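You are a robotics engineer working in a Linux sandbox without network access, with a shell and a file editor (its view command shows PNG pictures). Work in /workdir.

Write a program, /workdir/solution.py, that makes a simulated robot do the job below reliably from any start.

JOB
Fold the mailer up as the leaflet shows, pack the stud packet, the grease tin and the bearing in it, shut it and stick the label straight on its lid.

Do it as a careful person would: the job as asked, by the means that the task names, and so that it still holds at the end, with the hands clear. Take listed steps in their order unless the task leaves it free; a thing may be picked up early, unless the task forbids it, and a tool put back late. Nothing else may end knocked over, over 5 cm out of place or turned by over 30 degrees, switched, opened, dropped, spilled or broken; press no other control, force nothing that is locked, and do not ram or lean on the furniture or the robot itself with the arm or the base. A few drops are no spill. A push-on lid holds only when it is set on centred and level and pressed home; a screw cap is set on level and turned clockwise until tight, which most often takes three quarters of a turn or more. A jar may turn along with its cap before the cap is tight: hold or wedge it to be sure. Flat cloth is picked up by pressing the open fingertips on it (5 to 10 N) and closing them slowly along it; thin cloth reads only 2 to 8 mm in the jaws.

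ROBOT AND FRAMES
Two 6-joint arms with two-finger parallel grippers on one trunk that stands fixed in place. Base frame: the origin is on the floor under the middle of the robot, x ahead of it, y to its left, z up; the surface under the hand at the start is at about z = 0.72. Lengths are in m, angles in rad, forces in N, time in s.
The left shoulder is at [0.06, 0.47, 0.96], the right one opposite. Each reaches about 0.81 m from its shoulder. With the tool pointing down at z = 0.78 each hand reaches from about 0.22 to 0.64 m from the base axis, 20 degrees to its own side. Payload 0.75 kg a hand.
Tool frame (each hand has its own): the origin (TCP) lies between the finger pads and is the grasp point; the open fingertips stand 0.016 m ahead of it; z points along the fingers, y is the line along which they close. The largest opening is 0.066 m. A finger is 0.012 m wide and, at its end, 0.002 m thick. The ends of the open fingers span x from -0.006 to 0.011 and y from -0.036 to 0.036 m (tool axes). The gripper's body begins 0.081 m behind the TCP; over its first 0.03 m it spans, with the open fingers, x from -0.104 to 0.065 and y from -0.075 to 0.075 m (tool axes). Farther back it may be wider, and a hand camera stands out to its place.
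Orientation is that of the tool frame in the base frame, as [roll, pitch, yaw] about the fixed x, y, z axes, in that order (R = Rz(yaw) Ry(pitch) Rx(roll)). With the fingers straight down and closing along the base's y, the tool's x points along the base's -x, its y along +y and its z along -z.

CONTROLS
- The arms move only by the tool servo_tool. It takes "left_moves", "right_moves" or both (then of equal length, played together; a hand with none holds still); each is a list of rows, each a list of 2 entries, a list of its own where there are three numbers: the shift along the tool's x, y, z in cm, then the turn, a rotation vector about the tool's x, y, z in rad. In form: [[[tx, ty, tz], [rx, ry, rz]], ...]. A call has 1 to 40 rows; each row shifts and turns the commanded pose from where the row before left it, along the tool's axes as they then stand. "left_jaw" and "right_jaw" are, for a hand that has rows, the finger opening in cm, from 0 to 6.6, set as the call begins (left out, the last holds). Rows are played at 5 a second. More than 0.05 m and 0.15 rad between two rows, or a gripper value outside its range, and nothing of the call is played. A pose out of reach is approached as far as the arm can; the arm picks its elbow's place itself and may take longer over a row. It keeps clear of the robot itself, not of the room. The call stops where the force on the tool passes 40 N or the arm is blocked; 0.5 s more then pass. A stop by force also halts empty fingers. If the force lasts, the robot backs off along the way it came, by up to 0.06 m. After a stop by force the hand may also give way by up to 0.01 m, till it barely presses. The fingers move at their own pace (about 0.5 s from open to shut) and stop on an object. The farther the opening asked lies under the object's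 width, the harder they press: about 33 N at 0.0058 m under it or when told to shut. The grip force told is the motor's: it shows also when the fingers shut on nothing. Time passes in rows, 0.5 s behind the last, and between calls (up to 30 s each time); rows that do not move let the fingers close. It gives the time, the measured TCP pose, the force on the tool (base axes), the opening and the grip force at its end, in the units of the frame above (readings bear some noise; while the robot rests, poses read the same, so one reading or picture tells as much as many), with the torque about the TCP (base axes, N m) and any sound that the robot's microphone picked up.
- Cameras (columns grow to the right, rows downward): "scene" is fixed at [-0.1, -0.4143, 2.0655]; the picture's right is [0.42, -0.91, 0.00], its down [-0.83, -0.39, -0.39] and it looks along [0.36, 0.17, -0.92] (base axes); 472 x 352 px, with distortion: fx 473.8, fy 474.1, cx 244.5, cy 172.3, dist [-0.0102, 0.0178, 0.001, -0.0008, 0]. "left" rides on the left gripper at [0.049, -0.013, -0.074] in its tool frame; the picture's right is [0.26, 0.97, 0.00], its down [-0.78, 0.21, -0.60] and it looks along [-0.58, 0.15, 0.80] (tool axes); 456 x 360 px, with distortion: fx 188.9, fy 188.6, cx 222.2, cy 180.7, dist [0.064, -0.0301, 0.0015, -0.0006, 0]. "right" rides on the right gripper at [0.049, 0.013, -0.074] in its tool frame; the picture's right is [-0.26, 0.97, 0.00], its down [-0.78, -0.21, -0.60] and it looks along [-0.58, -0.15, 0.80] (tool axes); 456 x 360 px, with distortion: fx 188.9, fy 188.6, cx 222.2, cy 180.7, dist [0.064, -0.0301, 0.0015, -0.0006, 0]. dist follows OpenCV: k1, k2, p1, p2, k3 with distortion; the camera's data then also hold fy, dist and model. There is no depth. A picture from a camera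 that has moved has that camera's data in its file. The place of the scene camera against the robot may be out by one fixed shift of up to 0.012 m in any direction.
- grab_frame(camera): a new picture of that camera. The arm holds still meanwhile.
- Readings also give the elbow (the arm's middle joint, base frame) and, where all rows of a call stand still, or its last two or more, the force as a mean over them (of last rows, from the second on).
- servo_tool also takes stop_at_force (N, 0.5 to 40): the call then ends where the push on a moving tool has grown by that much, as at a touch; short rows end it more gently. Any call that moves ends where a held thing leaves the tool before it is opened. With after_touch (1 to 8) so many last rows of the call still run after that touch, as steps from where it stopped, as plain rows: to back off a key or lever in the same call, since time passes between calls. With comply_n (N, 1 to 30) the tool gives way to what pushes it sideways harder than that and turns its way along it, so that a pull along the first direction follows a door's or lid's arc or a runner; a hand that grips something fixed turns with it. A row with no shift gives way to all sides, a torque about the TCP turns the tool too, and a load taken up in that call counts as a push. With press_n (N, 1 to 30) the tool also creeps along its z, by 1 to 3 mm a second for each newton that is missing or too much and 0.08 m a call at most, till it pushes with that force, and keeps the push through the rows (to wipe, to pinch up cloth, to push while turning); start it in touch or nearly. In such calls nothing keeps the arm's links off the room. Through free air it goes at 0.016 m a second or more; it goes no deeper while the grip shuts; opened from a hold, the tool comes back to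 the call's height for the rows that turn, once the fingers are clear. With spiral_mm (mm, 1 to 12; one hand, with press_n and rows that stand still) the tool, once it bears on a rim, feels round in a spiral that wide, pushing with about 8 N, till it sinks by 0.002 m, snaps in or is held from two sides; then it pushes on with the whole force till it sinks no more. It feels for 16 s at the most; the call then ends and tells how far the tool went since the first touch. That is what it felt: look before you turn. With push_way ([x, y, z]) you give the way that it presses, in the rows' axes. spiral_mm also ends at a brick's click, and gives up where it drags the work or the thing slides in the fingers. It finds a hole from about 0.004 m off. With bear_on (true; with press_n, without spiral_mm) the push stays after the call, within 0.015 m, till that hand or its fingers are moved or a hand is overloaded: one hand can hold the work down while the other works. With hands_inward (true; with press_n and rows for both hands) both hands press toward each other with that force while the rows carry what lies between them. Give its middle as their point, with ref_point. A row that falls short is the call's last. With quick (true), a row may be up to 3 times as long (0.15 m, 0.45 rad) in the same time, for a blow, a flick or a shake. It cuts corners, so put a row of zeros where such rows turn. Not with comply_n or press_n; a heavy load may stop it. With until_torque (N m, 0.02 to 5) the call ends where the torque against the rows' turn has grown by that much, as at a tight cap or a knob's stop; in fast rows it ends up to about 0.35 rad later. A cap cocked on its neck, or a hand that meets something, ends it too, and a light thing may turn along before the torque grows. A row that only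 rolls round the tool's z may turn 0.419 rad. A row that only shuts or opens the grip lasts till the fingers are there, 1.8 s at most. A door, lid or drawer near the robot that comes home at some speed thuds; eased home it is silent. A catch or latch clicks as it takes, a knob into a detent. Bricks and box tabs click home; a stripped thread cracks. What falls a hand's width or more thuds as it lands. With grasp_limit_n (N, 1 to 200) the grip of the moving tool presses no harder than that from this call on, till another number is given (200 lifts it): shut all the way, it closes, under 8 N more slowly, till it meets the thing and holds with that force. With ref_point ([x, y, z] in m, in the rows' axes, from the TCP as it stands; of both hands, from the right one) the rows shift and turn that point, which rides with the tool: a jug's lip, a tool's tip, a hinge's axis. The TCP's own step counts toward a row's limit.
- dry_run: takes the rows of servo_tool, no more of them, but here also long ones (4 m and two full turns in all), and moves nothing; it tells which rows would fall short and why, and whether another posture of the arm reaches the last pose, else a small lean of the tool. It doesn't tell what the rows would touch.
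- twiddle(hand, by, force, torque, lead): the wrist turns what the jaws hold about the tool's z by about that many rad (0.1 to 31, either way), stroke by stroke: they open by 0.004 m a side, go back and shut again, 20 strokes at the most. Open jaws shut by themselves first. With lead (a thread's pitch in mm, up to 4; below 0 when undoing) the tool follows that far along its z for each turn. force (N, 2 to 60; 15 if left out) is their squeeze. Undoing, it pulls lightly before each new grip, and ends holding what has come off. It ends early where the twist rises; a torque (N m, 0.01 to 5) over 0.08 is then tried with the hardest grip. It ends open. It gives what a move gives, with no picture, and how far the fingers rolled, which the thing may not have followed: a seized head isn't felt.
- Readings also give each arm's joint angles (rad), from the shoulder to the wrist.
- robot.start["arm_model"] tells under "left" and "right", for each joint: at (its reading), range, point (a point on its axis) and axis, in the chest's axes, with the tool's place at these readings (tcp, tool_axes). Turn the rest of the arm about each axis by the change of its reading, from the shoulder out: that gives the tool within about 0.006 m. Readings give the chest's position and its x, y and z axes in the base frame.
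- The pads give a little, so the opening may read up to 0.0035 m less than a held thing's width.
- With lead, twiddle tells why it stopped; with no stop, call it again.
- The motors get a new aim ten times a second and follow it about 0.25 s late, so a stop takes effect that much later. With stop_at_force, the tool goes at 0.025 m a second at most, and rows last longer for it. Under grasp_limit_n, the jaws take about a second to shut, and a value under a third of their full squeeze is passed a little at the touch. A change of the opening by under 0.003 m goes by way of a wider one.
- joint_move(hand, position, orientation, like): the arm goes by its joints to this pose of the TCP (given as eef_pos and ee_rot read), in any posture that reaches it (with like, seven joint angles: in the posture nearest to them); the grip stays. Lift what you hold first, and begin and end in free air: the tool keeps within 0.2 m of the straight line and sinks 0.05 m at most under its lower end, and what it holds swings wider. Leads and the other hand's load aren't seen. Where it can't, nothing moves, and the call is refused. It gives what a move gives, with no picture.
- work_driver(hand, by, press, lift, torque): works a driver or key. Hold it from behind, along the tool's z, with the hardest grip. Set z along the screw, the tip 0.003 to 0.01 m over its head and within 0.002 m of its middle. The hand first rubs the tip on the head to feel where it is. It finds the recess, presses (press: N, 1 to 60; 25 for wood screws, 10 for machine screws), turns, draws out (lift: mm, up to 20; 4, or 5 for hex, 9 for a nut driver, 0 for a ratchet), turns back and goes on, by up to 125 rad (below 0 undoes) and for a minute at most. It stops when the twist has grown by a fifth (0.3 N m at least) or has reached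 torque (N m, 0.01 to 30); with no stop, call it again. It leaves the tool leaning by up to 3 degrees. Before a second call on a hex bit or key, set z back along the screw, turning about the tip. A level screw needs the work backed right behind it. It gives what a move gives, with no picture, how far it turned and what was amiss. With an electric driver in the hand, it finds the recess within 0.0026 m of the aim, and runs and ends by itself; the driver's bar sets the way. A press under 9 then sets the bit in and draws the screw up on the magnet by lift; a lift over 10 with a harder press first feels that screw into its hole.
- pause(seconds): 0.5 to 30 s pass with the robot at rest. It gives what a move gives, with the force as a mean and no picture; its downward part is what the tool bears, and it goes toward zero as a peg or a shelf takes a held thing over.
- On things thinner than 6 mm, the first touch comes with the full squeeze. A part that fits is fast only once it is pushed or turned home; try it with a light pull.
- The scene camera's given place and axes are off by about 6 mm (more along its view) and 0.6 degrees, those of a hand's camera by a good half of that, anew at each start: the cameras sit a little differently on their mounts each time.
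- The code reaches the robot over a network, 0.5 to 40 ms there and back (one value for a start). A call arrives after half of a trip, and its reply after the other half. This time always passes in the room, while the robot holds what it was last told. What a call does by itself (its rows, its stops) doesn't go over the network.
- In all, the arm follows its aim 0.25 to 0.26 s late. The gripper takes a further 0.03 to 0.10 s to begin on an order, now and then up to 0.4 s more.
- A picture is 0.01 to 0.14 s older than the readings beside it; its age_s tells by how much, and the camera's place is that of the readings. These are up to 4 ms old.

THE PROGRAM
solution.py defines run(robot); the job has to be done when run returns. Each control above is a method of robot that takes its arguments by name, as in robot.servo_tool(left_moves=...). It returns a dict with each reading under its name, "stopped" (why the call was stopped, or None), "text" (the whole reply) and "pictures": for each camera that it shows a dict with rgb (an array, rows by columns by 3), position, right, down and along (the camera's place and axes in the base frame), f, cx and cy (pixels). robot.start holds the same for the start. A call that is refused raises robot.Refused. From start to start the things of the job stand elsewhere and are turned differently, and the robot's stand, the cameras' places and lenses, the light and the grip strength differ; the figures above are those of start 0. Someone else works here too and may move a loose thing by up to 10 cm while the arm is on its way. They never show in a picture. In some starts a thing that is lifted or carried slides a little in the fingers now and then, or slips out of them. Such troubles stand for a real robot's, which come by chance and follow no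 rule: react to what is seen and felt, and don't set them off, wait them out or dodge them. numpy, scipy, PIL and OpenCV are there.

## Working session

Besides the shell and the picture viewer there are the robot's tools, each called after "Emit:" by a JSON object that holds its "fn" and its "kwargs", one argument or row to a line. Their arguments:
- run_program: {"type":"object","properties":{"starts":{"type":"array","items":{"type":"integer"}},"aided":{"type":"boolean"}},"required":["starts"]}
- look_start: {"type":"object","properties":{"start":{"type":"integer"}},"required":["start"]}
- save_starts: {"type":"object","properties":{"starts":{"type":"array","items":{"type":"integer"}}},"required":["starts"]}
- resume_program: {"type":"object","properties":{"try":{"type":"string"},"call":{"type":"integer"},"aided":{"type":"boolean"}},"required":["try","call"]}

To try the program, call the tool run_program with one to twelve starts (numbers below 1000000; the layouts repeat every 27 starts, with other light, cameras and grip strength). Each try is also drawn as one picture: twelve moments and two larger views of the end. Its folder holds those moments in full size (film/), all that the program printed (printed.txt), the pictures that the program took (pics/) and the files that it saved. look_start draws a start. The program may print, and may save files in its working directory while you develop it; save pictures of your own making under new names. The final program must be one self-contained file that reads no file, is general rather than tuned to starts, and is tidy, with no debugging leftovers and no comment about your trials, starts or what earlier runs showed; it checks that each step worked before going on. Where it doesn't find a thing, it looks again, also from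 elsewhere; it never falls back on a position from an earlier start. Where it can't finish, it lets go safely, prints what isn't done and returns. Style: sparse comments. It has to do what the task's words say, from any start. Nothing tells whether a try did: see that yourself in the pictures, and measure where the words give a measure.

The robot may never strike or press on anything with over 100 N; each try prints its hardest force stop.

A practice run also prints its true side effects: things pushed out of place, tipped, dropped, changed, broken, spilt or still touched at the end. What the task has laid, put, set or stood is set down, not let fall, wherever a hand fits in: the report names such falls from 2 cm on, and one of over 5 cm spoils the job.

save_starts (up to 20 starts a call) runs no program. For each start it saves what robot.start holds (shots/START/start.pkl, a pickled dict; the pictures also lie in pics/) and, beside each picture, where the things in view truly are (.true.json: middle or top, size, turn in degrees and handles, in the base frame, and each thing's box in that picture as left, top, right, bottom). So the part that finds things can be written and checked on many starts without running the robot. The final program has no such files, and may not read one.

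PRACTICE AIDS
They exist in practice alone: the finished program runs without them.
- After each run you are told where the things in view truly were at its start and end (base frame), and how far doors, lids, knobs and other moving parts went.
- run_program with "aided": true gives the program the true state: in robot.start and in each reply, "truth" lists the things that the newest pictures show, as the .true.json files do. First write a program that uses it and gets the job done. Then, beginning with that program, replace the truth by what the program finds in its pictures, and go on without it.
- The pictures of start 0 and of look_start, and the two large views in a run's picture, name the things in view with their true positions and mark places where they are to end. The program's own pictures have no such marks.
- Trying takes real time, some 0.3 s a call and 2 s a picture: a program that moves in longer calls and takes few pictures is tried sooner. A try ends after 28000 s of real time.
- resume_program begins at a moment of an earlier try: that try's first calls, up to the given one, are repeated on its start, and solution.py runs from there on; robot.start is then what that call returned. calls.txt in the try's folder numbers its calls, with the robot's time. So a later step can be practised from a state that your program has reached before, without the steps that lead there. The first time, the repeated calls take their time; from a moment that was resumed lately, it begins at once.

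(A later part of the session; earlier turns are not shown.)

Emit:
{"fn": "run_program", "kwargs": {
  "starts": [68,62,117,111,109,99,78,85,86,87,92,93]
}}

```text
start 68: the program ran to its end; ended at 11 s after 9 calls; force stops 0; side effects: none; picture: runs/111_start68/film.png
truly, at the start (base frame, m): mailer middle [0.318, -0.216, 0.721], turned -79.0 degrees; stud packet middle [0.334, 0.094, 0.728], turned 142.0 degrees; mailer inside top [0.322, -0.216, 0.723], turned -79.0 degrees; grease tin middle [0.509, 0.23, 0.728], turned -134.0 degrees; bearing middle [0.427, 0.039, 0.728], turned 144.0 degrees; mailer right back ear middle [0.418, -0.306, 0.721], turned to 0.0 degrees (shut 90.0, open 0.0); mailer right outer wall middle [0.341, -0.333, 0.721], turned to -0.0 degrees (shut 90.0, open 0.0); mailer back wall middle [0.399, -0.201, 0.721], turned to -0.0 degrees (shut 90.0, open 0.0); mailer right wall top middle [0.348, -0.366, 0.721], turned to -0.0 degrees (shut 90.0, open 0.0); mailer right lid wing middle [0.497, -0.282, 0.721], turned to 0.0 degrees (shut 90.0, open 0.0); mailer right inner wall middle [0.354, -0.399, 0.721], turned to -0.0 degrees (shut 90.0, open 0.0); mailer lid middle [0.477, -0.185, 0.721], turned to -0.0 degrees (shut 90.0, open 0.0); mailer right front ear middle [0.26, -0.338, 0.721], turned to -0.0 degrees (shut 90.0, open 0.0); mailer front wall middle [0.238, -0.232, 0.721], turned to 0.0 degrees (shut 90.0, open 0.0); mailer left inner wall middle [0.282, -0.034, 0.721], turned to -0.0 degrees (shut 90.0, open 0.0); mailer left wall top middle [0.288, -0.067, 0.721], turned to -0.0 degrees (shut 90.0, open 0.0)
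truly, at the end (base frame, m): mailer middle [0.318, -0.216, 0.721], turned -79.0 degrees; stud packet middle [0.334, 0.094, 0.728], turned 142.0 degrees; mailer inside top [0.322, -0.216, 0.723], turned -79.0 degrees; grease tin middle [0.509, 0.23, 0.728], turned -134.0 degrees; bearing middle [0.427, 0.039, 0.728], turned 144.0 degrees; mailer back wall middle [0.399, -0.201, 0.721], turned to -0.0 degrees (shut 90.0, open 0.0); mailer left back ear middle [0.376, -0.095, 0.721], turned to 0.0 degrees (shut 90.0, open 0.0); mailer lid middle [0.477, -0.185, 0.721], turned to -0.0 degrees (shut 90.0, open 0.0); mailer left outer wall middle [0.295, -0.1, 0.721], turned to -0.0 degrees (shut 90.0, open 0.0); mailer left lid wing middle [0.458, -0.088, 0.721], turned to 0.0 degrees (shut 90.0, open 0.0); mailer right back ear middle [0.418, -0.306, 0.721], turned to 0.0 degrees (shut 90.0, open 0.0); mailer left wall top middle [0.288, -0.067, 0.721], turned to -0.0 degrees (shut 90.0, open 0.0); staking punch middle [0.443, 0.386, 0.757], turned -90.0 degrees; mailer front wall middle [0.238, -0.232, 0.721], turned to 0.0 degrees (shut 90.0, open 0.0); mailer right lid wing middle [0.497, -0.282, 0.721], turned to 0.0 degrees (shut 90.0, open 0.0); mailer right outer wall middle [0.341, -0.333, 0.721], turned to -0.0 degrees (shut 90.0, open 0.0)
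truly, parts that move: mailer right back ear turns from 90 (shut) to 0 (open) degrees: 0 at the start, 0 to 0 on the way, 0 at the end; mailer right outer wall turns from 90 (shut) to 0 (open) degrees: -0 at the start, -0 to -0 on the way, -0 at the end; mailer back wall turns from 90 (shut) to 0 (open) degrees: -0 at the start, -0 to -0 on the way, -0 at the end; mailer right wall top turns from 90 (shut) to 0 (open) degrees: -0 at the start, -0 to -0 on the way, -0 at the end; mailer right lid wing turns from 90 (shut) to 0 (open) degrees: 0 at the start, 0 to 0 on the way, 0 at the end; mailer right inner wall turns from 90 (shut) to 0 (open) degrees: -0 at the start, -0 to -0 on the way, -0 at the end; mailer lid turns from 90 (shut) to 0 (open) degrees: -0 at the start, -0 to -0 on the way, -0 at the end; mailer right front ear turns from 90 (shut) to 0 (open) degrees: -0 at the start, -0 to -0 on the way, -0 at the end
Not done: making room, folding, packing, shutting, labelling (the left hand can't reach [349.   1. 268.  -1.   1.  -0.]).

start 62: the program ran to its end; ended at 1205 s after 658 calls; force stops 0; side effects: none; picture: runs/111_start62/film.png
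truly, at the start (base frame, m): mailer middle [0.261, -0.126, 0.721], turned -96.0 degrees; stud packet middle [0.537, 0.092, 0.728], turned -168.0 degrees; mailer inside top [0.265, -0.127, 0.723], turned -96.0 degrees; grease tin middle [0.477, 0.227, 0.728], turned -127.0 degrees; bearing middle [0.232, 0.26, 0.728], turned 16.0 degrees; label middle [0.352, -0.443, 0.795], turned -72.0 degrees; mailer left inner wall middle [0.28, 0.058, 0.721], turned to -0.0 degrees (shut 90.0, open 0.0); mailer left wall top middle [0.277, 0.026, 0.721], turned to -0.0 degrees (shut 90.0, open 0.0); mailer left back ear middle [0.352, -0.028, 0.721], turned to 0.0 degrees (shut 90.0, open 0.0); mailer left outer wall middle [0.273, -0.008, 0.721], turned to -0.0 degrees (shut 90.0, open 0.0); mailer left lid wing middle [0.433, -0.045, 0.721], turned to 0.0 degrees (shut 90.0, open 0.0); mailer back wall middle [0.342, -0.135, 0.721], turned to -0.0 degrees (shut 90.0, open 0.0); mailer left front ear middle [0.192, -0.011, 0.721], turned to -0.0 degrees (shut 90.0, open 0.0); mailer right back ear middle [0.329, -0.242, 0.721], turned to 0.0 degrees (shut 90.0, open 0.0); mailer lid middle [0.422, -0.144, 0.721], turned to -0.0 degrees (shut 90.0, open 0.0); mailer right outer wall middle [0.248, -0.245, 0.721], turned to -0.0 degrees (shut 90.0, open 0.0)
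truly, at the end (base frame, m): label middle [0.348, 0.03, 0.782], turned -88.0 degrees; mailer right wall top middle [0.348, -0.034, 0.783], turned to 88.1 degrees (shut 90.0, open 0.0); mailer left wall top middle [0.344, 0.136, 0.783], turned to 88.5 degrees (shut 90.0, open 0.0); mailer right outer wall middle [0.348, -0.038, 0.752], turned to 89.6 degrees (shut 90.0, open 0.0); mailer right lid wing middle [0.349, -0.025, 0.758], turned to 93.4 degrees (shut 90.0, open 0.0); mailer right inner wall middle [0.348, -0.03, 0.753], turned to 91.3 degrees (shut 90.0, open 0.0); mailer left lid wing middle [0.346, 0.127, 0.758], turned to 93.3 degrees (shut 90.0, open 0.0); mailer left inner wall middle [0.344, 0.132, 0.753], turned to 90.8 degrees (shut 90.0, open 0.0); mailer lid middle [0.346, 0.051, 0.78], turned to 91.4 degrees (shut 90.0, open 0.0); mailer back wall middle [0.397, 0.052, 0.752], turned to 91.2 degrees (shut 90.0, open 0.0); mailer tuck flap middle [0.297, 0.05, 0.751], turned to 88.1 degrees (shut 90.0, open 0.0); mailer front wall middle [0.294, 0.05, 0.752], turned to 89.1 degrees (shut 90.0, open 0.0); spacer bush middle [0.358, 0.5, 0.731], turned -90.0 degrees; label feeder middle [0.395, -0.429, 0.757], turned -73.0 degrees; punch plate middle [0.258, 0.51, 0.746], turned -90.0 degrees; spacer bush middle [0.358, 0.57, 0.731], turned -90.0 degrees
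truly, parts that move: mailer left inner wall turns from 90 (shut) to 0 (open) degrees: -0 at the start, -0 to 109.6 on the way, 90.8 at the end; mailer left wall top turns from 90 (shut) to 0 (open) degrees: -0 at the start, -0.3 to 92.6 on the way, 88.5 at the end; mailer left back ear turns from 90 (shut) to 0 (open) degrees: 0 at the start, -3.4 to 160 on the way, 89.5 at the end; mailer left outer wall turns from 90 (shut) to 0 (open) degrees: -0 at the start, -0.1 to 90.5 on the way, 89.5 at the end; mailer left lid wing turns from 90 (shut) to 0 (open) degrees: 0 at the start, -16.1 to 172 on the way, 93.3 at the end; mailer back wall turns from 90 (shut) to 0 (open) degrees: -0 at the start, -0.1 to 91.3 on the way, 91.2 at the end; mailer left front ear turns from 90 (shut) to 0 (open) degrees: -0 at the start, -9.8 to 172 on the way, 89.4 at the end; mailer right back ear turns from 90 (shut) to 0 (open) degrees: 0 at the start, -3.4 to 157.7 on the way, 89.4 at the end

start 117: the program ran to its end; ended at 1215 s after 670 calls; force stops 0; side effects: none; picture: runs/111_start117/film.png
truly, at the start (base frame, m): mailer middle [0.283, -0.18, 0.721], turned -84.0 degrees; stud packet middle [0.425, 0.023, 0.728], turned -99.0 degrees; mailer inside top [0.287, -0.18, 0.723], turned -84.0 degrees; grease tin middle [0.339, 0.132, 0.728], turned 145.0 degrees; bearing middle [0.504, 0.061, 0.728], turned 37.0 degrees; label middle [0.357, -0.501, 0.795], turned -96.0 degrees; mailer left inner wall middle [0.265, 0.005, 0.721], turned to -0.0 degrees (shut 90.0, open 0.0); mailer left wall top middle [0.268, -0.028, 0.721], turned to -0.0 degrees (shut 90.0, open 0.0); mailer left outer wall middle [0.272, -0.062, 0.721], turned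 to -0.0 degrees (shut 90.0, open 0.0); mailer left back ear middle [0.353, -0.065, 0.721], turned to 0.0 degrees (shut 90.0, open 0.0); mailer left front ear middle [0.193, -0.081, 0.721], turned to -0.0 degrees (shut 90.0, open 0.0); mailer left lid wing middle [0.435, -0.065, 0.721], turned to 0.0 degrees (shut 90.0, open 0.0); mailer right wall top middle [0.298, -0.332, 0.721], turned to -0.0 degrees (shut 90.0, open 0.0); mailer right outer wall middle [0.295, -0.298, 0.721], turned to -0.0 degrees (shut 90.0, open 0.0); mailer right inner wall middle [0.302, -0.365, 0.721], turned to -0.0 degrees (shut 90.0, open 0.0); mailer back wall middle [0.365, -0.172, 0.721], turned to -0.0 degrees (shut 90.0, open 0.0)
truly, at the end (base frame, m): label middle [0.348, 0.032, 0.782], turned -86.0 degrees; mailer right wall top middle [0.353, -0.032, 0.783], turned to 89.2 degrees (shut 90.0, open 0.0); mailer left wall top middle [0.34, 0.138, 0.783], turned to 89.0 degrees (shut 90.0, open 0.0); mailer right outer wall middle [0.353, -0.036, 0.752], turned to 89.5 degrees (shut 90.0, open 0.0); mailer right lid wing middle [0.353, -0.022, 0.758], turned to 93.6 degrees (shut 90.0, open 0.0); mailer right inner wall middle [0.352, -0.028, 0.753], turned to 90.2 degrees (shut 90.0, open 0.0); mailer left outer wall middle [0.339, 0.141, 0.752], turned to 89.5 degrees (shut 90.0, open 0.0); mailer left lid wing middle [0.342, 0.128, 0.758], turned to 94.5 degrees (shut 90.0, open 0.0); mailer left inner wall middle [0.34, 0.134, 0.753], turned to 90.3 degrees (shut 90.0, open 0.0); mailer lid middle [0.346, 0.053, 0.78], turned to 91.4 degrees (shut 90.0, open 0.0); spacer bush middle [0.308, 0.4, 0.731], turned -90.0 degrees; mailer back wall middle [0.397, 0.057, 0.752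], turned to 91.3 degrees (shut 90.0, open 0.0); mailer tuck flap middle [0.297, 0.049, 0.751], turned to 88.2 degrees (shut 90.0, open 0.0); mailer front wall middle [0.294, 0.049, 0.752], turned to 89.1 degrees (shut 90.0, open 0.0); spacer bush middle [0.308, 0.47, 0.731], turned -90.0 degrees; punch plate middle [0.208, 0.41, 0.746], turned -90.0 degrees
truly, parts that move: mailer left inner wall turns from 90 (shut) to 0 (open) degrees: -0 at the start, -0 to 111 on the way, 90.3 at the end; mailer left wall top turns from 90 (shut) to 0 (open) degrees: -0 at the start, -0.4 to 93.5 on the way, 89 at the end; mailer left outer wall turns from 90 (shut) to 0 (open) degrees: -0 at the start, -0.7 to 90.6 on the way, 89.5 at the end; mailer left back ear turns from 90 (shut) to 0 (open) degrees: 0 at the start, -4.6 to 164.1 on the way, 89.5 at the end; mailer left front ear turns from 90 (shut) to 0 (open) degrees: -0 at the start, -12.6 to 172 on the way, 89.4 at the end; mailer left lid wing turns from 90 (shut) to 0 (open) degrees: 0 at the start, -16 to 172 on the way, 94.5 at the end; mailer right wall top turns from 90 (shut) to 0 (open) degrees: -0 at the start, -0.4 to 98.1 on the way, 89.2 at the end; mailer right outer wall turns from 90 (shut) to 0 (open) degrees: -0 at the start, -2.2 to 90.4 on the way, 89.5 at the end

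start 111: the program ran to its end; ended at 1324 s after 715 calls; force stops 0; side effects: none; picture: runs/111_start111/film.png
truly, at the start (base frame, m): mailer middle [0.33, -0.152, 0.721], turned -88.0 degrees; stud packet middle [0.259, 0.191, 0.728], turned -110.0 degrees; mailer inside top [0.334, -0.152, 0.723], turned -88.0 degrees; grease tin middle [0.545, 0.089, 0.728], turned 156.0 degrees; bearing middle [0.472, 0.043, 0.728], turned 2.0 degrees; label middle [0.25, -0.481, 0.795], turned -111.0 degrees; mailer right back ear middle [0.414, -0.257, 0.721], turned to 0.0 degrees (shut 90.0, open 0.0); mailer right lid wing middle [0.495, -0.246, 0.721], turned to 0.0 degrees (shut 90.0, open 0.0); mailer left inner wall middle [0.325, 0.034, 0.721], turned to -0.0 degrees (shut 90.0, open 0.0); mailer right outer wall middle [0.334, -0.271, 0.721], turned to -0.0 degrees (shut 90.0, open 0.0); mailer right wall top middle [0.335, -0.305, 0.721], turned to -0.0 degrees (shut 90.0, open 0.0); mailer back wall middle [0.412, -0.149, 0.721], turned to -0.0 degrees (shut 90.0, open 0.0); mailer left wall top middle [0.326, 0.001, 0.721], turned to -0.0 degrees (shut 90.0, open 0.0); mailer right inner wall middle [0.336, -0.338, 0.721], turned to -0.0 degrees (shut 90.0, open 0.0); mailer lid middle [0.493, -0.147, 0.721], turned to -0.0 degrees (shut 90.0, open 0.0); mailer left outer wall middle [0.327, -0.033, 0.721], turned to -0.0 degrees (shut 90.0, open 0.0)
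truly, at the end (base frame, m): mailer middle [0.351, 0.062, 0.721], turned -83.0 degrees; label middle [0.352, 0.042, 0.782], turned 97.0 degrees; mailer right wall top middle [0.36, -0.022, 0.783], turned to 89.2 degrees (shut 90.0, open 0.0); mailer left wall top middle [0.341, 0.147, 0.782], turned to 94.1 degrees (shut 90.0, open 0.0); mailer right outer wall middle [0.361, -0.026, 0.752], turned to 89.5 degrees (shut 90.0, open 0.0); mailer right lid wing middle [0.361, -0.012, 0.758], turned to 94.9 degrees (shut 90.0, open 0.0); mailer right inner wall middle [0.36, -0.018, 0.753], turned to 90.1 degrees (shut 90.0, open 0.0); mailer left lid wing middle [0.343, 0.137, 0.758], turned to 94.7 degrees (shut 90.0, open 0.0); mailer left inner wall middle [0.341, 0.143, 0.752], turned to 85.2 degrees (shut 90.0, open 0.0); mailer lid middle [0.351, 0.062, 0.78], turned to 91.4 degrees (shut 90.0, open 0.0); mailer back wall middle [0.401, 0.068, 0.752], turned to 91.3 degrees (shut 90.0, open 0.0); mailer tuck flap middle [0.302, 0.057, 0.751], turned to 88.2 degrees (shut 90.0, open 0.0); mailer front wall middle [0.299, 0.056, 0.752], turned to 89.1 degrees (shut 90.0, open 0.0); spacer bush middle [0.358, 0.5, 0.731], turned -90.0 degrees; punch plate middle [0.258, 0.51, 0.746], turned -90.0 degrees; spacer bush middle [0.358, 0.57, 0.731], turned -90.0 degrees
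truly, parts that move: mailer right back ear turns from 90 (shut) to 0 (open) degrees: 0 at the start, -5.5 to 152.6 on the way, 89.5 at the end; mailer right lid wing turns from 90 (shut) to 0 (open) degrees: 0 at the start, -6.4 to 172 on the way, 94.9 at the end; mailer left inner wall turns from 90 (shut) to 0 (open) degrees: -0 at the start, -0 to 108.4 on the way, 85.2 at the end; mailer right outer wall turns from 90 (shut) to 0 (open) degrees: -0 at the start, -4.2 to 90.4 on the way, 89.5 at the end; mailer right wall top turns from 90 (shut) to 0 (open) degrees: -0 at the start, -0.5 to 97.1 on the way, 89.2 at the end; mailer back wall turns from 90 (shut) to 0 (open) degrees: -0 at the start, -0 to 91.3 on the way, 91.3 at the end; mailer left wall top turns from 90 (shut) to 0 (open) degrees: -0 at the start, -0.8 to 96.1 on the way, 94.1 at the end; mailer right inner wall turns from 90 (shut) to 0 (open) degrees: -0 at the start, -0 to 107.1 on the way, 90.1 at the end

start 109: the program ran to its end; ended at 1264 s after 692 calls; force stops 0; side effects: none; picture: runs/111_start109/film.png
truly, at the start (base frame, m): mailer middle [0.423, -0.119, 0.721], turned 144.0 degrees; stud packet middle [0.329, 0.122, 0.728], turned 27.0 degrees; mailer inside top [0.421, -0.122, 0.723], turned 144.0 degrees; grease tin middle [0.534, 0.143, 0.728], turned 141.0 degrees; bearing middle [0.527, 0.051, 0.728], turned 105.0 degrees; label middle [0.251, -0.434, 0.795], turned -124.0 degrees; mailer left back ear middle [0.463, -0.247, 0.721], turned to 0.0 degrees (shut 90.0, open 0.0); mailer left lid wing middle [0.409, -0.309, 0.721], turned to 0.0 degrees (shut 90.0, open 0.0); mailer left outer wall middle [0.52, -0.188, 0.721], turned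 to -0.0 degrees (shut 90.0, open 0.0); mailer left wall top middle [0.547, -0.208, 0.721], turned to -0.0 degrees (shut 90.0, open 0.0); mailer left inner wall middle [0.574, -0.227, 0.721], turned to -0.0 degrees (shut 90.0, open 0.0); mailer back wall middle [0.375, -0.185, 0.721], turned to -0.0 degrees (shut 90.0, open 0.0); mailer lid middle [0.328, -0.251, 0.721], turned to -0.0 degrees (shut 90.0, open 0.0); leaflet middle [0.553, -0.529, 0.863], turned -87.0 degrees; mailer tuck flap middle [0.284, -0.313, 0.721], turned to -0.0 degrees (shut 90.0, open 0.0); mailer left front ear middle [0.558, -0.116, 0.721], turned to -0.0 degrees (shut 90.0, open 0.0)
truly, at the end (base frame, m): label middle [0.349, 0.039, 0.782], turned 95.0 degrees; mailer right wall top middle [0.352, -0.026, 0.782], turned to 94.1 degrees (shut 90.0, open 0.0); mailer left wall top middle [0.341, 0.144, 0.783], turned to 90.0 degrees (shut 90.0, open 0.0); mailer right outer wall middle [0.353, -0.029, 0.752], turned to 89.6 degrees (shut 90.0, open 0.0); mailer right lid wing middle [0.353, -0.017, 0.758], turned to 93.1 degrees (shut 90.0, open 0.0); mailer right inner wall middle [0.352, -0.022, 0.752], turned to 85.3 degrees (shut 90.0, open 0.0); mailer left outer wall middle [0.341, 0.147, 0.752], turned to 89.5 degrees (shut 90.0, open 0.0); mailer left lid wing middle [0.343, 0.134, 0.758], turned to 94.6 degrees (shut 90.0, open 0.0); mailer left inner wall middle [0.341, 0.14, 0.753], turned to 89.3 degrees (shut 90.0, open 0.0); mailer lid middle [0.347, 0.059, 0.78], turned to 91.4 degrees (shut 90.0, open 0.0); mailer back wall middle [0.398, 0.062, 0.752], turned to 91.3 degrees (shut 90.0, open 0.0); mailer tuck flap middle [0.298, 0.056, 0.751], turned to 88.2 degrees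 (shut 90.0, open 0.0); mailer front wall middle [0.295, 0.056, 0.752], turned to 89.1 degrees (shut 90.0, open 0.0); spacer bush middle [0.308, 0.5, 0.731], turned -90.0 degrees; punch plate middle [0.208, 0.51, 0.746], turned -90.0 degrees; spacer bush middle [0.308, 0.57, 0.731], turned -90.0 degrees
truly, parts that move: mailer left back ear turns from 90 (shut) to 0 (open) degrees: 0 at the start, -4.5 to 163.7 on the way, 89.5 at the end; mailer left lid wing turns from 90 (shut) to 0 (open) degrees: 0 at the start, -14.4 to 172 on the way, 94.6 at the end; mailer left outer wall turns from 90 (shut) to 0 (open) degrees: -0 at the start, -0.1 to 91.2 on the way, 89.5 at the end; mailer left wall top turns from 90 (shut) to 0 (open) degrees: -0 at the start, -0.5 to 94 on the way, 90 at the end; mailer left inner wall turns from 90 (shut) to 0 (open) degrees: -0 at the start, -0 to 108.8 on the way, 89.3 at the end; mailer back wall turns from 90 (shut) to 0 (open) degrees: -0 at the start, -0.1 to 91.3 on the way, 91.3 at the end; mailer lid turns from 90 (shut) to 0 (open) degrees: -0 at the start, -3 to 91.4 on the way, 91.4 at the end; mailer tuck flap turns from 90 (shut) to 0 (open) degrees: -0 at the start, -0 to 124.7 on the way, 88.2 at the end

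start 99: the program ran to its end; ended at 1230 s after 669 calls; force stops 0; side effects: none; picture: runs/111_start99/film.png
truly, at the start (base frame, m): mailer middle [0.274, -0.11, 0.721], turned -110.0 degrees; stud packet middle [0.51, 0.053, 0.728], turned 8.0 degrees; mailer inside top [0.278, -0.112, 0.723], turned -110.0 degrees; grease tin middle [0.42, 0.308, 0.728], turned -88.0 degrees; bearing middle [0.242, 0.115, 0.728], turned 168.0 degrees; label middle [0.233, -0.448, 0.795], turned -99.0 degrees; mailer back wall middle [0.351, -0.139, 0.721], turned to -0.0 degrees (shut 90.0, open 0.0); mailer lid middle [0.427, -0.167, 0.721], turned to -0.0 degrees (shut 90.0, open 0.0); mailer right lid wing middle [0.392, -0.26, 0.721], turned to 0.0 degrees (shut 90.0, open 0.0); mailer right back ear middle [0.312, -0.239, 0.721], turned to 0.0 degrees (shut 90.0, open 0.0); mailer tuck flap middle [0.498, -0.194, 0.721], turned to -0.0 degrees (shut 90.0, open 0.0); mailer left lid wing middle [0.461, -0.074, 0.721], turned to 0.0 degrees (shut 90.0, open 0.0); mailer right outer wall middle [0.233, -0.222, 0.721], turned to -0.0 degrees (shut 90.0, open 0.0); mailer left back ear middle [0.387, -0.038, 0.721], turned to 0.0 degrees (shut 90.0, open 0.0); mailer left inner wall middle [0.339, 0.064, 0.721], turned to -0.0 degrees (shut 90.0, open 0.0); mailer left wall top middle [0.328, 0.033, 0.721], turned to -0.0 degrees (shut 90.0, open 0.0)
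truly, at the end (base frame, m): label middle [0.354, 0.03, 0.782], turned 92.0 degrees; mailer right wall top middle [0.355, -0.033, 0.783], turned to 87.6 degrees (shut 90.0, open 0.0); mailer left wall top middle [0.353, 0.137, 0.783], turned to 87.2 degrees (shut 90.0, open 0.0); mailer right outer wall middle [0.355, -0.037, 0.752], turned to 89.5 degrees (shut 90.0, open 0.0); mailer right lid wing middle [0.356, -0.023, 0.758], turned to 94.6 degrees (shut 90.0, open 0.0); mailer right inner wall middle [0.355, -0.03, 0.753], turned to 91.8 degrees (shut 90.0, open 0.0); mailer left inner wall middle [0.353, 0.133, 0.753], turned to 92.1 degrees (shut 90.0, open 0.0); mailer lid middle [0.354, 0.052, 0.78], turned to 91.4 degrees (shut 90.0, open 0.0); mailer back wall middle [0.405, 0.053, 0.752], turned to 91.2 degrees (shut 90.0, open 0.0); mailer tuck flap middle [0.305, 0.051, 0.751], turned to 88.2 degrees (shut 90.0, open 0.0); mailer front wall middle [0.302, 0.051, 0.752], turned to 89.1 degrees (shut 90.0, open 0.0); spacer bush middle [0.358, 0.5, 0.731], turned -90.0 degrees; punch plate middle [0.258, 0.51, 0.746], turned -90.0 degrees; label feeder middle [0.278, -0.456, 0.757], turned -99.0 degrees; spacer bush middle [0.358, 0.57, 0.731], turned -90.0 degrees; leaflet middle [0.599, -0.511, 0.863], turned -85.0 degrees
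truly, parts that move: mailer back wall turns from 90 (shut) to 0 (open) degrees: -0 at the start, -0.1 to 91.3 on the way, 91.2 at the end; mailer lid turns from 90 (shut) to 0 (open) degrees: -0 at the start, -3.1 to 91.4 on the way, 91.4 at the end; mailer right lid wing turns from 90 (shut) to 0 (open) degrees: 0 at the start, -4.2 to 172 on the way, 94.6 at the end; mailer right back ear turns from 90 (shut) to 0 (open) degrees: 0 at the start, -3.6 to 155.8 on the way, 89.5 at the end; mailer tuck flap turns from 90 (shut) to 0 (open) degrees: -0 at the start, -0 to 126.5 on the way, 88.2 at the end; mailer left lid wing turns from 90 (shut) to 0 (open) degrees: 0 at the start, -16.8 to 172 on the way, 94.7 at the end; mailer right outer wall turns from 90 (shut) to 0 (open) degrees: -0 at the start, -4.4 to 90.4 on the way, 89.5 at the end; mailer left back ear turns from 90 (shut) to 0 (open) degrees: 0 at the start, -3.6 to 158.7 on the way, 89.5 at the end

start 78: the program ran to its end; ended at 1276 s after 699 calls; force stops 0; side effects: none; picture: runs/111_start78/film.png
truly, at the start (base frame, m): mailer middle [0.319, -0.187, 0.721], turned -89.0 degrees; stud packet middle [0.252, 0.126, 0.728], turned -154.0 degrees; mailer inside top [0.323, -0.187, 0.723], turned -89.0 degrees; grease tin middle [0.348, 0.083, 0.728], turned 125.0 degrees; bearing middle [0.57, 0.077, 0.728], turned 94.0 degrees; label middle [0.221, -0.482, 0.795], turned -93.0 degrees; mailer left inner wall middle [0.316, -0.001, 0.721], turned to -0.0 degrees (shut 90.0, open 0.0); mailer left wall top middle [0.317, -0.034, 0.721], turned to -0.0 degrees (shut 90.0, open 0.0); mailer left outer wall middle [0.317, -0.068, 0.721], turned to -0.0 degrees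 (shut 90.0, open 0.0); mailer left back ear middle [0.398, -0.078, 0.721], turned to 0.0 degrees (shut 90.0, open 0.0); mailer left front ear middle [0.237, -0.08, 0.721], turned to -0.0 degrees (shut 90.0, open 0.0); mailer left lid wing middle [0.48, -0.085, 0.721], turned to 0.0 degrees (shut 90.0, open 0.0); mailer back wall middle [0.401, -0.186, 0.721], turned to -0.0 degrees (shut 90.0, open 0.0); mailer right outer wall middle [0.32, -0.306, 0.721], turned to -0.0 degrees (shut 90.0, open 0.0); mailer right back ear middle [0.401, -0.293, 0.721], turned to 0.0 degrees (shut 90.0, open 0.0); mailer right wall top middle [0.321, -0.34, 0.721], turned to -0.0 degrees (shut 90.0, open 0.0)
truly, at the end (base frame, m): label middle [0.35, 0.036, 0.782], turned -81.0 degrees; mailer right wall top middle [0.359, -0.028, 0.782], turned to 94.0 degrees (shut 90.0, open 0.0); mailer left wall top middle [0.333, 0.141, 0.783], turned to 88.1 degrees (shut 90.0, open 0.0); mailer right outer wall middle [0.36, -0.031, 0.752], turned to 89.6 degrees (shut 90.0, open 0.0); mailer right lid wing middle [0.359, -0.018, 0.758], turned to 94.0 degrees (shut 90.0, open 0.0); mailer left outer wall middle [0.332, 0.144, 0.752], turned to 89.5 degrees (shut 90.0, open 0.0); mailer left lid wing middle [0.336, 0.131, 0.758], turned to 93.6 degrees (shut 90.0, open 0.0); mailer right inner wall middle [0.359, -0.024, 0.752], turned to 85.3 degrees (shut 90.0, open 0.0); mailer left inner wall middle [0.333, 0.137, 0.753], turned to 91.3 degrees (shut 90.0, open 0.0); mailer lid middle [0.346, 0.057, 0.78], turned to 91.4 degrees (shut 90.0, open 0.0); staking punch middle [0.443, 0.432, 0.757], turned -90.0 degrees; mailer back wall middle [0.396, 0.064, 0.752], turned to 91.3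 degrees (shut 90.0, open 0.0); mailer tuck flap middle [0.298, 0.049, 0.751], turned to 88.2 degrees (shut 90.0, open 0.0); mailer front wall middle [0.295, 0.048, 0.752], turned to 89.1 degrees (shut 90.0, open 0.0); spacer bush middle [0.358, 0.45, 0.731], turned -90.0 degrees; punch plate middle [0.258, 0.46, 0.746], turned -90.0 degrees
truly, parts that move: mailer left inner wall turns from 90 (shut) to 0 (open) degrees: -0 at the start, -0 to 110 on the way, 91.3 at the end; mailer left wall top turns from 90 (shut) to 0 (open) degrees: -0 at the start, -0.4 to 92.8 on the way, 88.1 at the end; mailer left outer wall turns from 90 (shut) to 0 (open) degrees: -0 at the start, -0.1 to 90.8 on the way, 89.5 at the end; mailer left back ear turns from 90 (shut) to 0 (open) degrees: 0 at the start, -5.1 to 163.4 on the way, 89.5 at the end; mailer left front ear turns from 90 (shut) to 0 (open) degrees: -0 at the start, -14.7 to 172 on the way, 89.4 at the end; mailer left lid wing turns from 90 (shut) to 0 (open) degrees: 0 at the start, -15.9 to 172 on the way, 93.6 at the end; mailer back wall turns from 90 (shut) to 0 (open) degrees: -0 at the start, -0.1 to 91.3 on the way, 91.3 at the end; mailer right outer wall turns from 90 (shut) to 0 (open) degrees: -0 at the start, -1.7 to 90.5 on the way, 89.6 at the end

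start 85: the program ran to its end; ended at 1213 s after 669 calls; force stops 0; side effects: none; picture: runs/111_start85/film.png
truly, at the start (base frame, m): mailer middle [0.336, -0.071, 0.721], turned -78.0 degrees; stud packet middle [0.468, 0.229, 0.728], turned 14.0 degrees; mailer inside top [0.34, -0.07, 0.723], turned -78.0 degrees; grease tin middle [0.414, 0.144, 0.728], turned -103.0 degrees; bearing middle [0.295, 0.293, 0.728], turned 21.0 degrees; label middle [0.331, -0.43, 0.795], turned -107.0 degrees; mailer left inner wall middle [0.298, 0.11, 0.721], turned to -0.0 degrees (shut 90.0, open 0.0); mailer left wall top middle [0.305, 0.078, 0.721], turned to -0.0 degrees (shut 90.0, open 0.0); mailer left outer wall middle [0.312, 0.045, 0.721], turned to -0.0 degrees (shut 90.0, open 0.0); mailer left back ear middle [0.393, 0.051, 0.721], turned to 0.0 degrees (shut 90.0, open 0.0); mailer left front ear middle [0.235, 0.017, 0.721], turned to -0.0 degrees (shut 90.0, open 0.0); mailer left lid wing middle [0.475, 0.06, 0.721], turned to 0.0 degrees (shut 90.0, open 0.0); mailer front wall middle [0.257, -0.088, 0.721], turned to 0.0 degrees (shut 90.0, open 0.0); mailer back wall middle [0.417, -0.054, 0.721], turned to -0.0 degrees (shut 90.0, open 0.0); mailer right front ear middle [0.28, -0.193, 0.721], turned to -0.0 degrees (shut 90.0, open 0.0); mailer right outer wall middle [0.361, -0.188, 0.721], turned to -0.0 degrees (shut 90.0, open 0.0)
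truly, at the end (base frame, m): label middle [0.342, 0.031, 0.782], turned -89.0 degrees; mailer right wall top middle [0.343, -0.032, 0.783], turned to 86.6 degrees (shut 90.0, open 0.0); mailer left wall top middle [0.343, 0.138, 0.783], turned to 87.3 degrees (shut 90.0, open 0.0); mailer right outer wall middle [0.343, -0.036, 0.752], turned to 89.6 degrees (shut 90.0, open 0.0); mailer right lid wing middle [0.345, -0.021, 0.758], turned to 99.3 degrees (shut 90.0, open 0.0); mailer right inner wall middle [0.343, -0.029, 0.753], turned to 92.7 degrees (shut 90.0, open 0.0); mailer left lid wing middle [0.345, 0.128, 0.758], turned to 94.7 degrees (shut 90.0, open 0.0); mailer left inner wall middle [0.343, 0.134, 0.753], turned to 92.0 degrees (shut 90.0, open 0.0); mailer lid middle [0.344, 0.053, 0.78], turned to 91.5 degrees (shut 90.0, open 0.0); mailer back wall middle [0.394, 0.053, 0.752], turned to 91.2 degrees (shut 90.0, open 0.0); mailer tuck flap middle [0.294, 0.053, 0.751], turned to 88.1 degrees (shut 90.0, open 0.0); mailer front wall middle [0.291, 0.053, 0.752], turned to 89.1 degrees (shut 90.0, open 0.0); spacer bush middle [0.358, 0.5, 0.731], turned -90.0 degrees; label feeder middle [0.375, -0.443, 0.757], turned -108.0 degrees; punch plate middle [0.258, 0.51, 0.746], turned -90.0 degrees; spacer bush middle [0.358, 0.57, 0.731], turned -90.0 degrees
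truly, parts that move: mailer left inner wall turns from 90 (shut) to 0 (open) degrees: -0 at the start, -0 to 110 on the way, 92 at the end; mailer left wall top turns from 90 (shut) to 0 (open) degrees: -0 at the start, -0.8 to 91.4 on the way, 87.3 at the end; mailer left outer wall turns from 90 (shut) to 0 (open) degrees: -0 at the start, -0.1 to 90.8 on the way, 89.5 at the end; mailer left back ear turns from 90 (shut) to 0 (open) degrees: 0 at the start, -4.7 to 162.3 on the way, 89.5 at the end; mailer left front ear turns from 90 (shut) to 0 (open) degrees: -0 at the start, -17 to 172 on the way, 89.4 at the end; mailer left lid wing turns from 90 (shut) to 0 (open) degrees: 0 at the start, -16.6 to 172 on the way, 94.7 at the end; mailer front wall turns from 90 (shut) to 0 (open) degrees: 0 at the start, 0 to 142.6 on the way, 89.1 at the end; mailer back wall turns from 90 (shut) to 0 (open) degrees: -0 at the start, -0 to 91.3 on the way, 91.2 at the end

start 86: the program ran to its end; ended at 1424 s after 774 calls; force stops 0; side effects: none; picture: runs/111_start86/film.png
truly, at the start (base frame, m): mailer middle [0.392, -0.089, 0.721], turned -123.0 degrees; stud packet middle [0.583, -0.002, 0.728], turned 4.0 degrees; mailer inside top [0.395, -0.092, 0.723], turned -123.0 degrees; grease tin middle [0.401, 0.13, 0.728], turned -134.0 degrees; bearing middle [0.351, 0.267, 0.728], turned -124.0 degrees; label middle [0.344, -0.453, 0.795], turned -81.0 degrees; mailer left front ear middle [0.382, 0.045, 0.721], turned to -0.0 degrees (shut 90.0, open 0.0); mailer front wall middle [0.323, -0.045, 0.721], turned to 0.0 degrees (shut 90.0, open 0.0); mailer right outer wall middle [0.328, -0.19, 0.721], turned to -0.0 degrees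 (shut 90.0, open 0.0); mailer left outer wall middle [0.456, 0.011, 0.721], turned to -0.0 degrees (shut 90.0, open 0.0); mailer right wall top middle [0.31, -0.218, 0.721], turned to -0.0 degrees (shut 90.0, open 0.0); mailer left wall top middle [0.474, 0.04, 0.721], turned to -0.0 degrees (shut 90.0, open 0.0); mailer right front ear middle [0.266, -0.137, 0.721], turned to -0.0 degrees (shut 90.0, open 0.0); mailer left inner wall middle [0.492, 0.067, 0.721], turned to -0.0 degrees (shut 90.0, open 0.0); mailer right inner wall middle [0.292, -0.246, 0.721], turned to -0.0 degrees (shut 90.0, open 0.0); mailer right back ear middle [0.402, -0.223, 0.721], turned to 0.0 degrees (shut 90.0, open 0.0)
truly, at the end (base frame, m): label middle [0.341, 0.051, 0.782], turned -89.0 degrees; mailer left wall top middle [0.337, 0.158, 0.782], turned to 94.7 degrees (shut 90.0, open 0.0); mailer left inner wall middle [0.337, 0.155, 0.752], turned to 84.6 degrees (shut 90.0, open 0.0); mailer right wall top middle [0.341, -0.012, 0.783], turned to 86.0 degrees (shut 90.0, open 0.0); mailer right outer wall middle [0.341, -0.015, 0.752], turned to 89.6 degrees (shut 90.0, open 0.0); mailer lid middle [0.339, 0.073, 0.78], turned to 91.4 degrees (shut 90.0, open 0.0); mailer right lid wing middle [0.342, -0.002, 0.758], turned to 93.3 degrees (shut 90.0, open 0.0); mailer right inner wall middle [0.341, -0.008, 0.753], turned to 93.3 degrees (shut 90.0, open 0.0); mailer back wall middle [0.39, 0.074, 0.752], turned to 91.3 degrees (shut 90.0, open 0.0); mailer front wall middle [0.286, 0.072, 0.752], turned to 87.6 degrees (shut 90.0, open 0.0); spacer bush middle [0.358, 0.5, 0.731], turned -90.0 degrees; punch plate middle [0.258, 0.51, 0.746], turned -90.0 degrees; label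 feeder middle [0.389, -0.446, 0.757], turned -82.0 degrees; spacer bush middle [0.358, 0.57, 0.731], turned -90.0 degrees; leaflet middle [0.576, -0.519, 0.863], turned -86.0 degrees
truly, parts that move: mailer left front ear turns from 90 (shut) to 0 (open) degrees: -0 at the start, -11.5 to 172 on the way, 89.4 at the end; mailer front wall turns from 90 (shut) to 0 (open) degrees: 0 at the start, 0 to 140.4 on the way, 87.6 at the end; mailer right outer wall turns from 90 (shut) to 0 (open) degrees: -0 at the start, -1.6 to 90.5 on the way, 89.6 at the end; mailer left outer wall turns from 90 (shut) to 0 (open) degrees: -0 at the start, -0.2 to 90.7 on the way, 89.6 at the end; mailer right wall top turns from 90 (shut) to 0 (open) degrees: -0 at the start, -0.9 to 98.2 on the way, 86 at the end; mailer left wall top turns from 90 (shut) to 0 (open) degrees: -0 at the start, -0.7 to 95 on the way, 94.7 at the end; mailer right front ear turns from 90 (shut) to 0 (open) degrees: -0 at the start, -11.5 to 172 on the way, 90.6 at the end; mailer left inner wall turns from 90 (shut) to 0 (open) degrees: -0 at the start, -0 to 114.8 on the way, 84.6 at the end

start 87: the program ran to its end; ended at 1192 s after 651 calls; force stops 0; side effects: none; picture: runs/111_start87/film.png
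truly, at the start (base frame, m): mailer middle [0.312, -0.102, 0.721], turned -86.0 degrees; stud packet middle [0.523, 0.162, 0.728], turned -160.0 degrees; mailer inside top [0.316, -0.101, 0.723], turned -86.0 degrees; grease tin middle [0.499, 0.242, 0.728], turned 135.0 degrees; bearing middle [0.362, 0.25, 0.728], turned -27.0 degrees; label middle [0.251, -0.509, 0.795], turned -72.0 degrees; mailer right back ear middle [0.401, -0.203, 0.721], turned to 0.0 degrees (shut 90.0, open 0.0); mailer right outer wall middle [0.321, -0.22, 0.721], turned to -0.0 degrees (shut 90.0, open 0.0); mailer right wall top middle [0.324, -0.254, 0.721], turned to -0.0 degrees (shut 90.0, open 0.0); mailer back wall middle [0.394, -0.095, 0.721], turned to -0.0 degrees (shut 90.0, open 0.0); mailer right lid wing middle [0.482, -0.188, 0.721], turned to 0.0 degrees (shut 90.0, open 0.0); mailer right inner wall middle [0.327, -0.287, 0.721], turned to -0.0 degrees (shut 90.0, open 0.0); mailer right front ear middle [0.24, -0.215, 0.721], turned to -0.0 degrees (shut 90.0, open 0.0); mailer lid middle [0.474, -0.089, 0.721], turned to -0.0 degrees (shut 90.0, open 0.0); mailer left inner wall middle [0.298, 0.083, 0.721], turned to -0.0 degrees (shut 90.0, open 0.0); mailer front wall middle [0.231, -0.108, 0.721], turned to 0.0 degrees (shut 90.0, open 0.0)
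truly, at the end (base frame, m): label middle [0.35, 0.037, 0.783], turned -85.0 degrees; mailer right wall top middle [0.355, -0.027, 0.782], turned to 94.4 degrees (shut 90.0, open 0.0); mailer left wall top middle [0.341, 0.143, 0.783], turned to 88.9 degrees (shut 90.0, open 0.0); mailer right outer wall middle [0.355, -0.03, 0.752], turned to 89.6 degrees (shut 90.0, open 0.0); mailer left outer wall middle [0.34, 0.146, 0.752], turned to 89.5 degrees (shut 90.0, open 0.0); mailer right lid wing middle [0.355, -0.017, 0.759], turned to 94.9 degrees (shut 90.0, open 0.0); mailer left lid wing middle [0.342, 0.133, 0.759], turned to 94.1 degrees (shut 90.0, open 0.0); mailer left inner wall middle [0.341, 0.139, 0.753], turned to 90.4 degrees (shut 90.0, open 0.0); mailer right inner wall middle [0.355, -0.023, 0.752], turned to 84.9 degrees (shut 90.0, open 0.0); mailer lid middle [0.348, 0.058, 0.781], turned to 90.7 degrees (shut 90.0, open 0.0); staking punch middle [0.443, 0.436, 0.757], turned -90.0 degrees; mailer back wall middle [0.399, 0.062, 0.752], turned to 91.3 degrees (shut 90.0, open 0.0); mailer tuck flap middle [0.299, 0.054, 0.752], turned to 89.0 degrees (shut 90.0, open 0.0); mailer front wall middle [0.296, 0.053, 0.752], turned to 89.1 degrees (shut 90.0, open 0.0); spacer bush middle [0.358, 0.5, 0.731], turned -90.0 degrees; punch plate middle [0.258, 0.51, 0.746], turned -90.0 degrees
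truly, parts that move: mailer right back ear turns from 90 (shut) to 0 (open) degrees: 0 at the start, -4.8 to 159.8 on the way, 89.5 at the end; mailer right outer wall turns from 90 (shut) to 0 (open) degrees: -0 at the start, -3.4 to 90.5 on the way, 89.6 at the end; mailer right wall top turns from 90 (shut) to 0 (open) degrees: -0 at the start, -0.9 to 98.5 on the way, 94.4 at the end; mailer back wall turns from 90 (shut) to 0 (open) degrees: -0 at the start, -0.1 to 91.3 on the way, 91.3 at the end; mailer right lid wing turns from 90 (shut) to 0 (open) degrees: 0 at the start, -6.8 to 172 on the way, 94.9 at the end; mailer right inner wall turns from 90 (shut) to 0 (open) degrees: -0 at the start, -0 to 102.6 on the way, 84.9 at the end; mailer right front ear turns from 90 (shut) to 0 (open) degrees: -0 at the start, -10.3 to 172 on the way, 89.6 at the end; mailer lid turns from 90 (shut) to 0 (open) degrees: -0 at the start, -2.9 to 91.5 on the way, 90.7 at the end

start 92: the program ran to its end; ended at 1200 s after 651 calls; force stops 0; side effects: none; picture: runs/111_start92/film.png
truly, at the start (base frame, m): mailer middle [0.298, -0.155, 0.721], turned -79.0 degrees; stud packet middle [0.469, 0.091, 0.728], turned -17.0 degrees; mailer inside top [0.302, -0.154, 0.723], turned -79.0 degrees; grease tin middle [0.242, 0.089, 0.728], turned 3.0 degrees; bearing middle [0.426, 0.19, 0.728], turned -135.0 degrees; label middle [0.31, -0.472, 0.795], turned -117.0 degrees; mailer right back ear middle [0.397, -0.245, 0.721], turned to 0.0 degrees (shut 90.0, open 0.0); mailer right outer wall middle [0.32, -0.272, 0.721], turned to -0.0 degrees (shut 90.0, open 0.0); mailer right wall top middle [0.326, -0.305, 0.721], turned to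 -0.0 degrees (shut 90.0, open 0.0); mailer right inner wall middle [0.332, -0.337, 0.721], turned to -0.0 degrees (shut 90.0, open 0.0); mailer left inner wall middle [0.263, 0.028, 0.721], turned to -0.0 degrees (shut 90.0, open 0.0); mailer right lid wing middle [0.476, -0.222, 0.721], turned to 0.0 degrees (shut 90.0, open 0.0); mailer left wall top middle [0.269, -0.004, 0.721], turned to -0.0 degrees (shut 90.0, open 0.0); mailer back wall middle [0.379, -0.139, 0.721], turned to -0.0 degrees (shut 90.0, open 0.0); mailer left outer wall middle [0.276, -0.038, 0.721], turned to -0.0 degrees (shut 90.0, open 0.0); mailer right front ear middle [0.239, -0.275, 0.721], turned to -0.0 degrees (shut 90.0, open 0.0)
truly, at the end (base frame, m): mailer middle [0.347, 0.055, 0.721], turned -87.0 degrees; label middle [0.349, 0.035, 0.782], turned -88.0 degrees; mailer right wall top middle [0.351, -0.031, 0.783], turned to 89.6 degrees (shut 90.0, open 0.0); mailer left wall top middle [0.344, 0.14, 0.783], turned to 89.9 degrees (shut 90.0, open 0.0); mailer right outer wall middle [0.351, -0.034, 0.752], turned to 89.6 degrees (shut 90.0, open 0.0); mailer right lid wing middle [0.352, -0.02, 0.758], turned to 94.8 degrees (shut 90.0, open 0.0); mailer right inner wall middle [0.351, -0.027, 0.753], turned to 89.8 degrees (shut 90.0, open 0.0); mailer left outer wall middle [0.343, 0.143, 0.752], turned to 89.5 degrees (shut 90.0, open 0.0); mailer left lid wing middle [0.345, 0.13, 0.758], turned to 93.6 degrees (shut 90.0, open 0.0); mailer left inner wall middle [0.344, 0.136, 0.753], turned to 89.4 degrees (shut 90.0, open 0.0); mailer lid middle [0.348, 0.055, 0.78], turned to 91.4 degrees (shut 90.0, open 0.0); mailer back wall middle [0.398, 0.057, 0.752], turned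 to 91.3 degrees (shut 90.0, open 0.0); mailer tuck flap middle [0.299, 0.052, 0.751], turned to 88.2 degrees (shut 90.0, open 0.0); mailer front wall middle [0.295, 0.052, 0.752], turned to 89.0 degrees (shut 90.0, open 0.0); spacer bush middle [0.358, 0.5, 0.731], turned -90.0 degrees; punch plate middle [0.258, 0.51, 0.746], turned -90.0 degrees
truly, parts that move: mailer right back ear turns from 90 (shut) to 0 (open) degrees: 0 at the start, -4.7 to 161.3 on the way, 89.7 at the end; mailer right outer wall turns from 90 (shut) to 0 (open) degrees: -0 at the start, -3.6 to 90.5 on the way, 89.6 at the end; mailer right wall top turns from 90 (shut) to 0 (open) degrees: -0 at the start, -1.3 to 97.8 on the way, 89.6 at the end; mailer right inner wall turns from 90 (shut) to 0 (open) degrees: -0 at the start, -0 to 104.5 on the way, 89.8 at the end; mailer left inner wall turns from 90 (shut) to 0 (open) degrees: -0 at the start, -0 to 111 on the way, 89.4 at the end; mailer right lid wing turns from 90 (shut) to 0 (open) degrees: 0 at the start, -4.3 to 172 on the way, 94.8 at the end; mailer left wall top turns from 90 (shut) to 0 (open) degrees: -0 at the start, -0.3 to 93.7 on the way, 89.9 at the end; mailer back wall turns from 90 (shut) to 0 (open) degrees: -0 at the start, -0.1 to 91.3 on the way, 91.3 at the end

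start 93: the program ran to its end; ended at 1461 s after 790 calls; force stops 0; side effects: none; picture: runs/111_start93/film.png
truly, at the start (base frame, m): mailer middle [0.308, -0.155, 0.721], turned -78.0 degrees; stud packet middle [0.469, 0.206, 0.728], turned -116.0 degrees; mailer inside top [0.312, -0.154, 0.723], turned -78.0 degrees; grease tin middle [0.351, 0.119, 0.728], turned -58.0 degrees; bearing middle [0.431, 0.095, 0.728], turned 130.0 degrees; label middle [0.362, -0.467, 0.795], turned -79.0 degrees; mailer right back ear middle [0.409, -0.244, 0.721], turned to 0.0 degrees (shut 90.0, open 0.0); mailer right outer wall middle [0.333, -0.272, 0.721], turned to -0.0 degrees (shut 90.0, open 0.0); mailer right wall top middle [0.34, -0.305, 0.721], turned to -0.0 degrees (shut 90.0, open 0.0); mailer right lid wing middle [0.488, -0.219, 0.721], turned to 0.0 degrees (shut 90.0, open 0.0); mailer back wall middle [0.389, -0.138, 0.721], turned to -0.0 degrees (shut 90.0, open 0.0); mailer right inner wall middle [0.346, -0.337, 0.721], turned to -0.0 degrees (shut 90.0, open 0.0); mailer lid middle [0.467, -0.122, 0.721], turned to -0.0 degrees (shut 90.0, open 0.0); mailer right front ear middle [0.251, -0.277, 0.721], turned to -0.0 degrees (shut 90.0, open 0.0); mailer left inner wall middle [0.27, 0.027, 0.721], turned to -0.0 degrees (shut 90.0, open 0.0); label feeder middle [0.406, -0.458, 0.757], turned -79.0 degrees
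truly, at the end (base frame, m): mailer middle [0.402, 0.063, 0.721], turned -78.0 degrees; stud packet middle [0.394, 0.096, 0.731], turned 11.0 degrees; bearing middle [0.382, 0.038, 0.731], turned 112.0 degrees; label middle [0.362, -0.467, 0.795], turned -79.0 degrees; mailer left lid wing middle [0.383, 0.136, 0.794], turned to 94.4 degrees (shut 90.0, open 0.0); mailer left wall top middle [0.384, 0.146, 0.782], turned to 92.8 degrees (shut 90.0, open 0.0); mailer right lid wing middle [0.415, -0.011, 0.794], turned to 94.7 degrees (shut 90.0, open 0.0); mailer right wall top middle [0.42, -0.02, 0.782], turned to 94.3 degrees (shut 90.0, open 0.0); mailer left outer wall middle [0.383, 0.149, 0.752], turned to 89.6 degrees (shut 90.0, open 0.0); mailer right outer wall middle [0.421, -0.024, 0.752], turned to 89.6 degrees (shut 90.0, open 0.0); mailer tuck flap middle [0.349, 0.051, 0.828], turned to 64.7 degrees (shut 90.0, open 0.0); mailer lid middle [0.412, 0.065, 0.812], turned to 52.9 degrees (shut 90.0, open 0.0); mailer front wall middle [0.353, 0.052, 0.752], turned to 91.2 degrees (shut 90.0, open 0.0); spacer bush middle [0.358, 0.5, 0.731], turned -90.0 degrees; punch plate middle [0.258, 0.51, 0.746], turned -90.0 degrees; label feeder middle [0.406, -0.458, 0.757], turned -79.0 degrees
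truly, parts that move: mailer right back ear turns from 90 (shut) to 0 (open) degrees: 0 at the start, -5.2 to 157 on the way, 89.8 at the end; mailer right outer wall turns from 90 (shut) to 0 (open) degrees: -0 at the start, -4.7 to 90.5 on the way, 89.6 at the end; mailer right wall top turns from 90 (shut) to 0 (open) degrees: -0 at the start, -1.2 to 97.6 on the way, 94.3 at the end; mailer right lid wing turns from 90 (shut) to 0 (open) degrees: 0 at the start, -3.3 to 172 on the way, 94.7 at the end; mailer back wall turns from 90 (shut) to 0 (open) degrees: -0 at the start, -0.1 to 91.3 on the way, 90.9 at the end; mailer right inner wall turns from 90 (shut) to 0 (open) degrees: -0 at the start, -0 to 107.4 on the way, 85 at the end; mailer lid turns from 90 (shut) to 0 (open) degrees: -0 at the start, -2.9 to 86.7 on the way, 52.9 at the end; mailer right front ear turns from 90 (shut) to 0 (open) degrees: -0 at the start, -14.5 to 172 on the way, 89.8 at the end
Not done: shutting, labelling (the lid doesn't stay shut).
```

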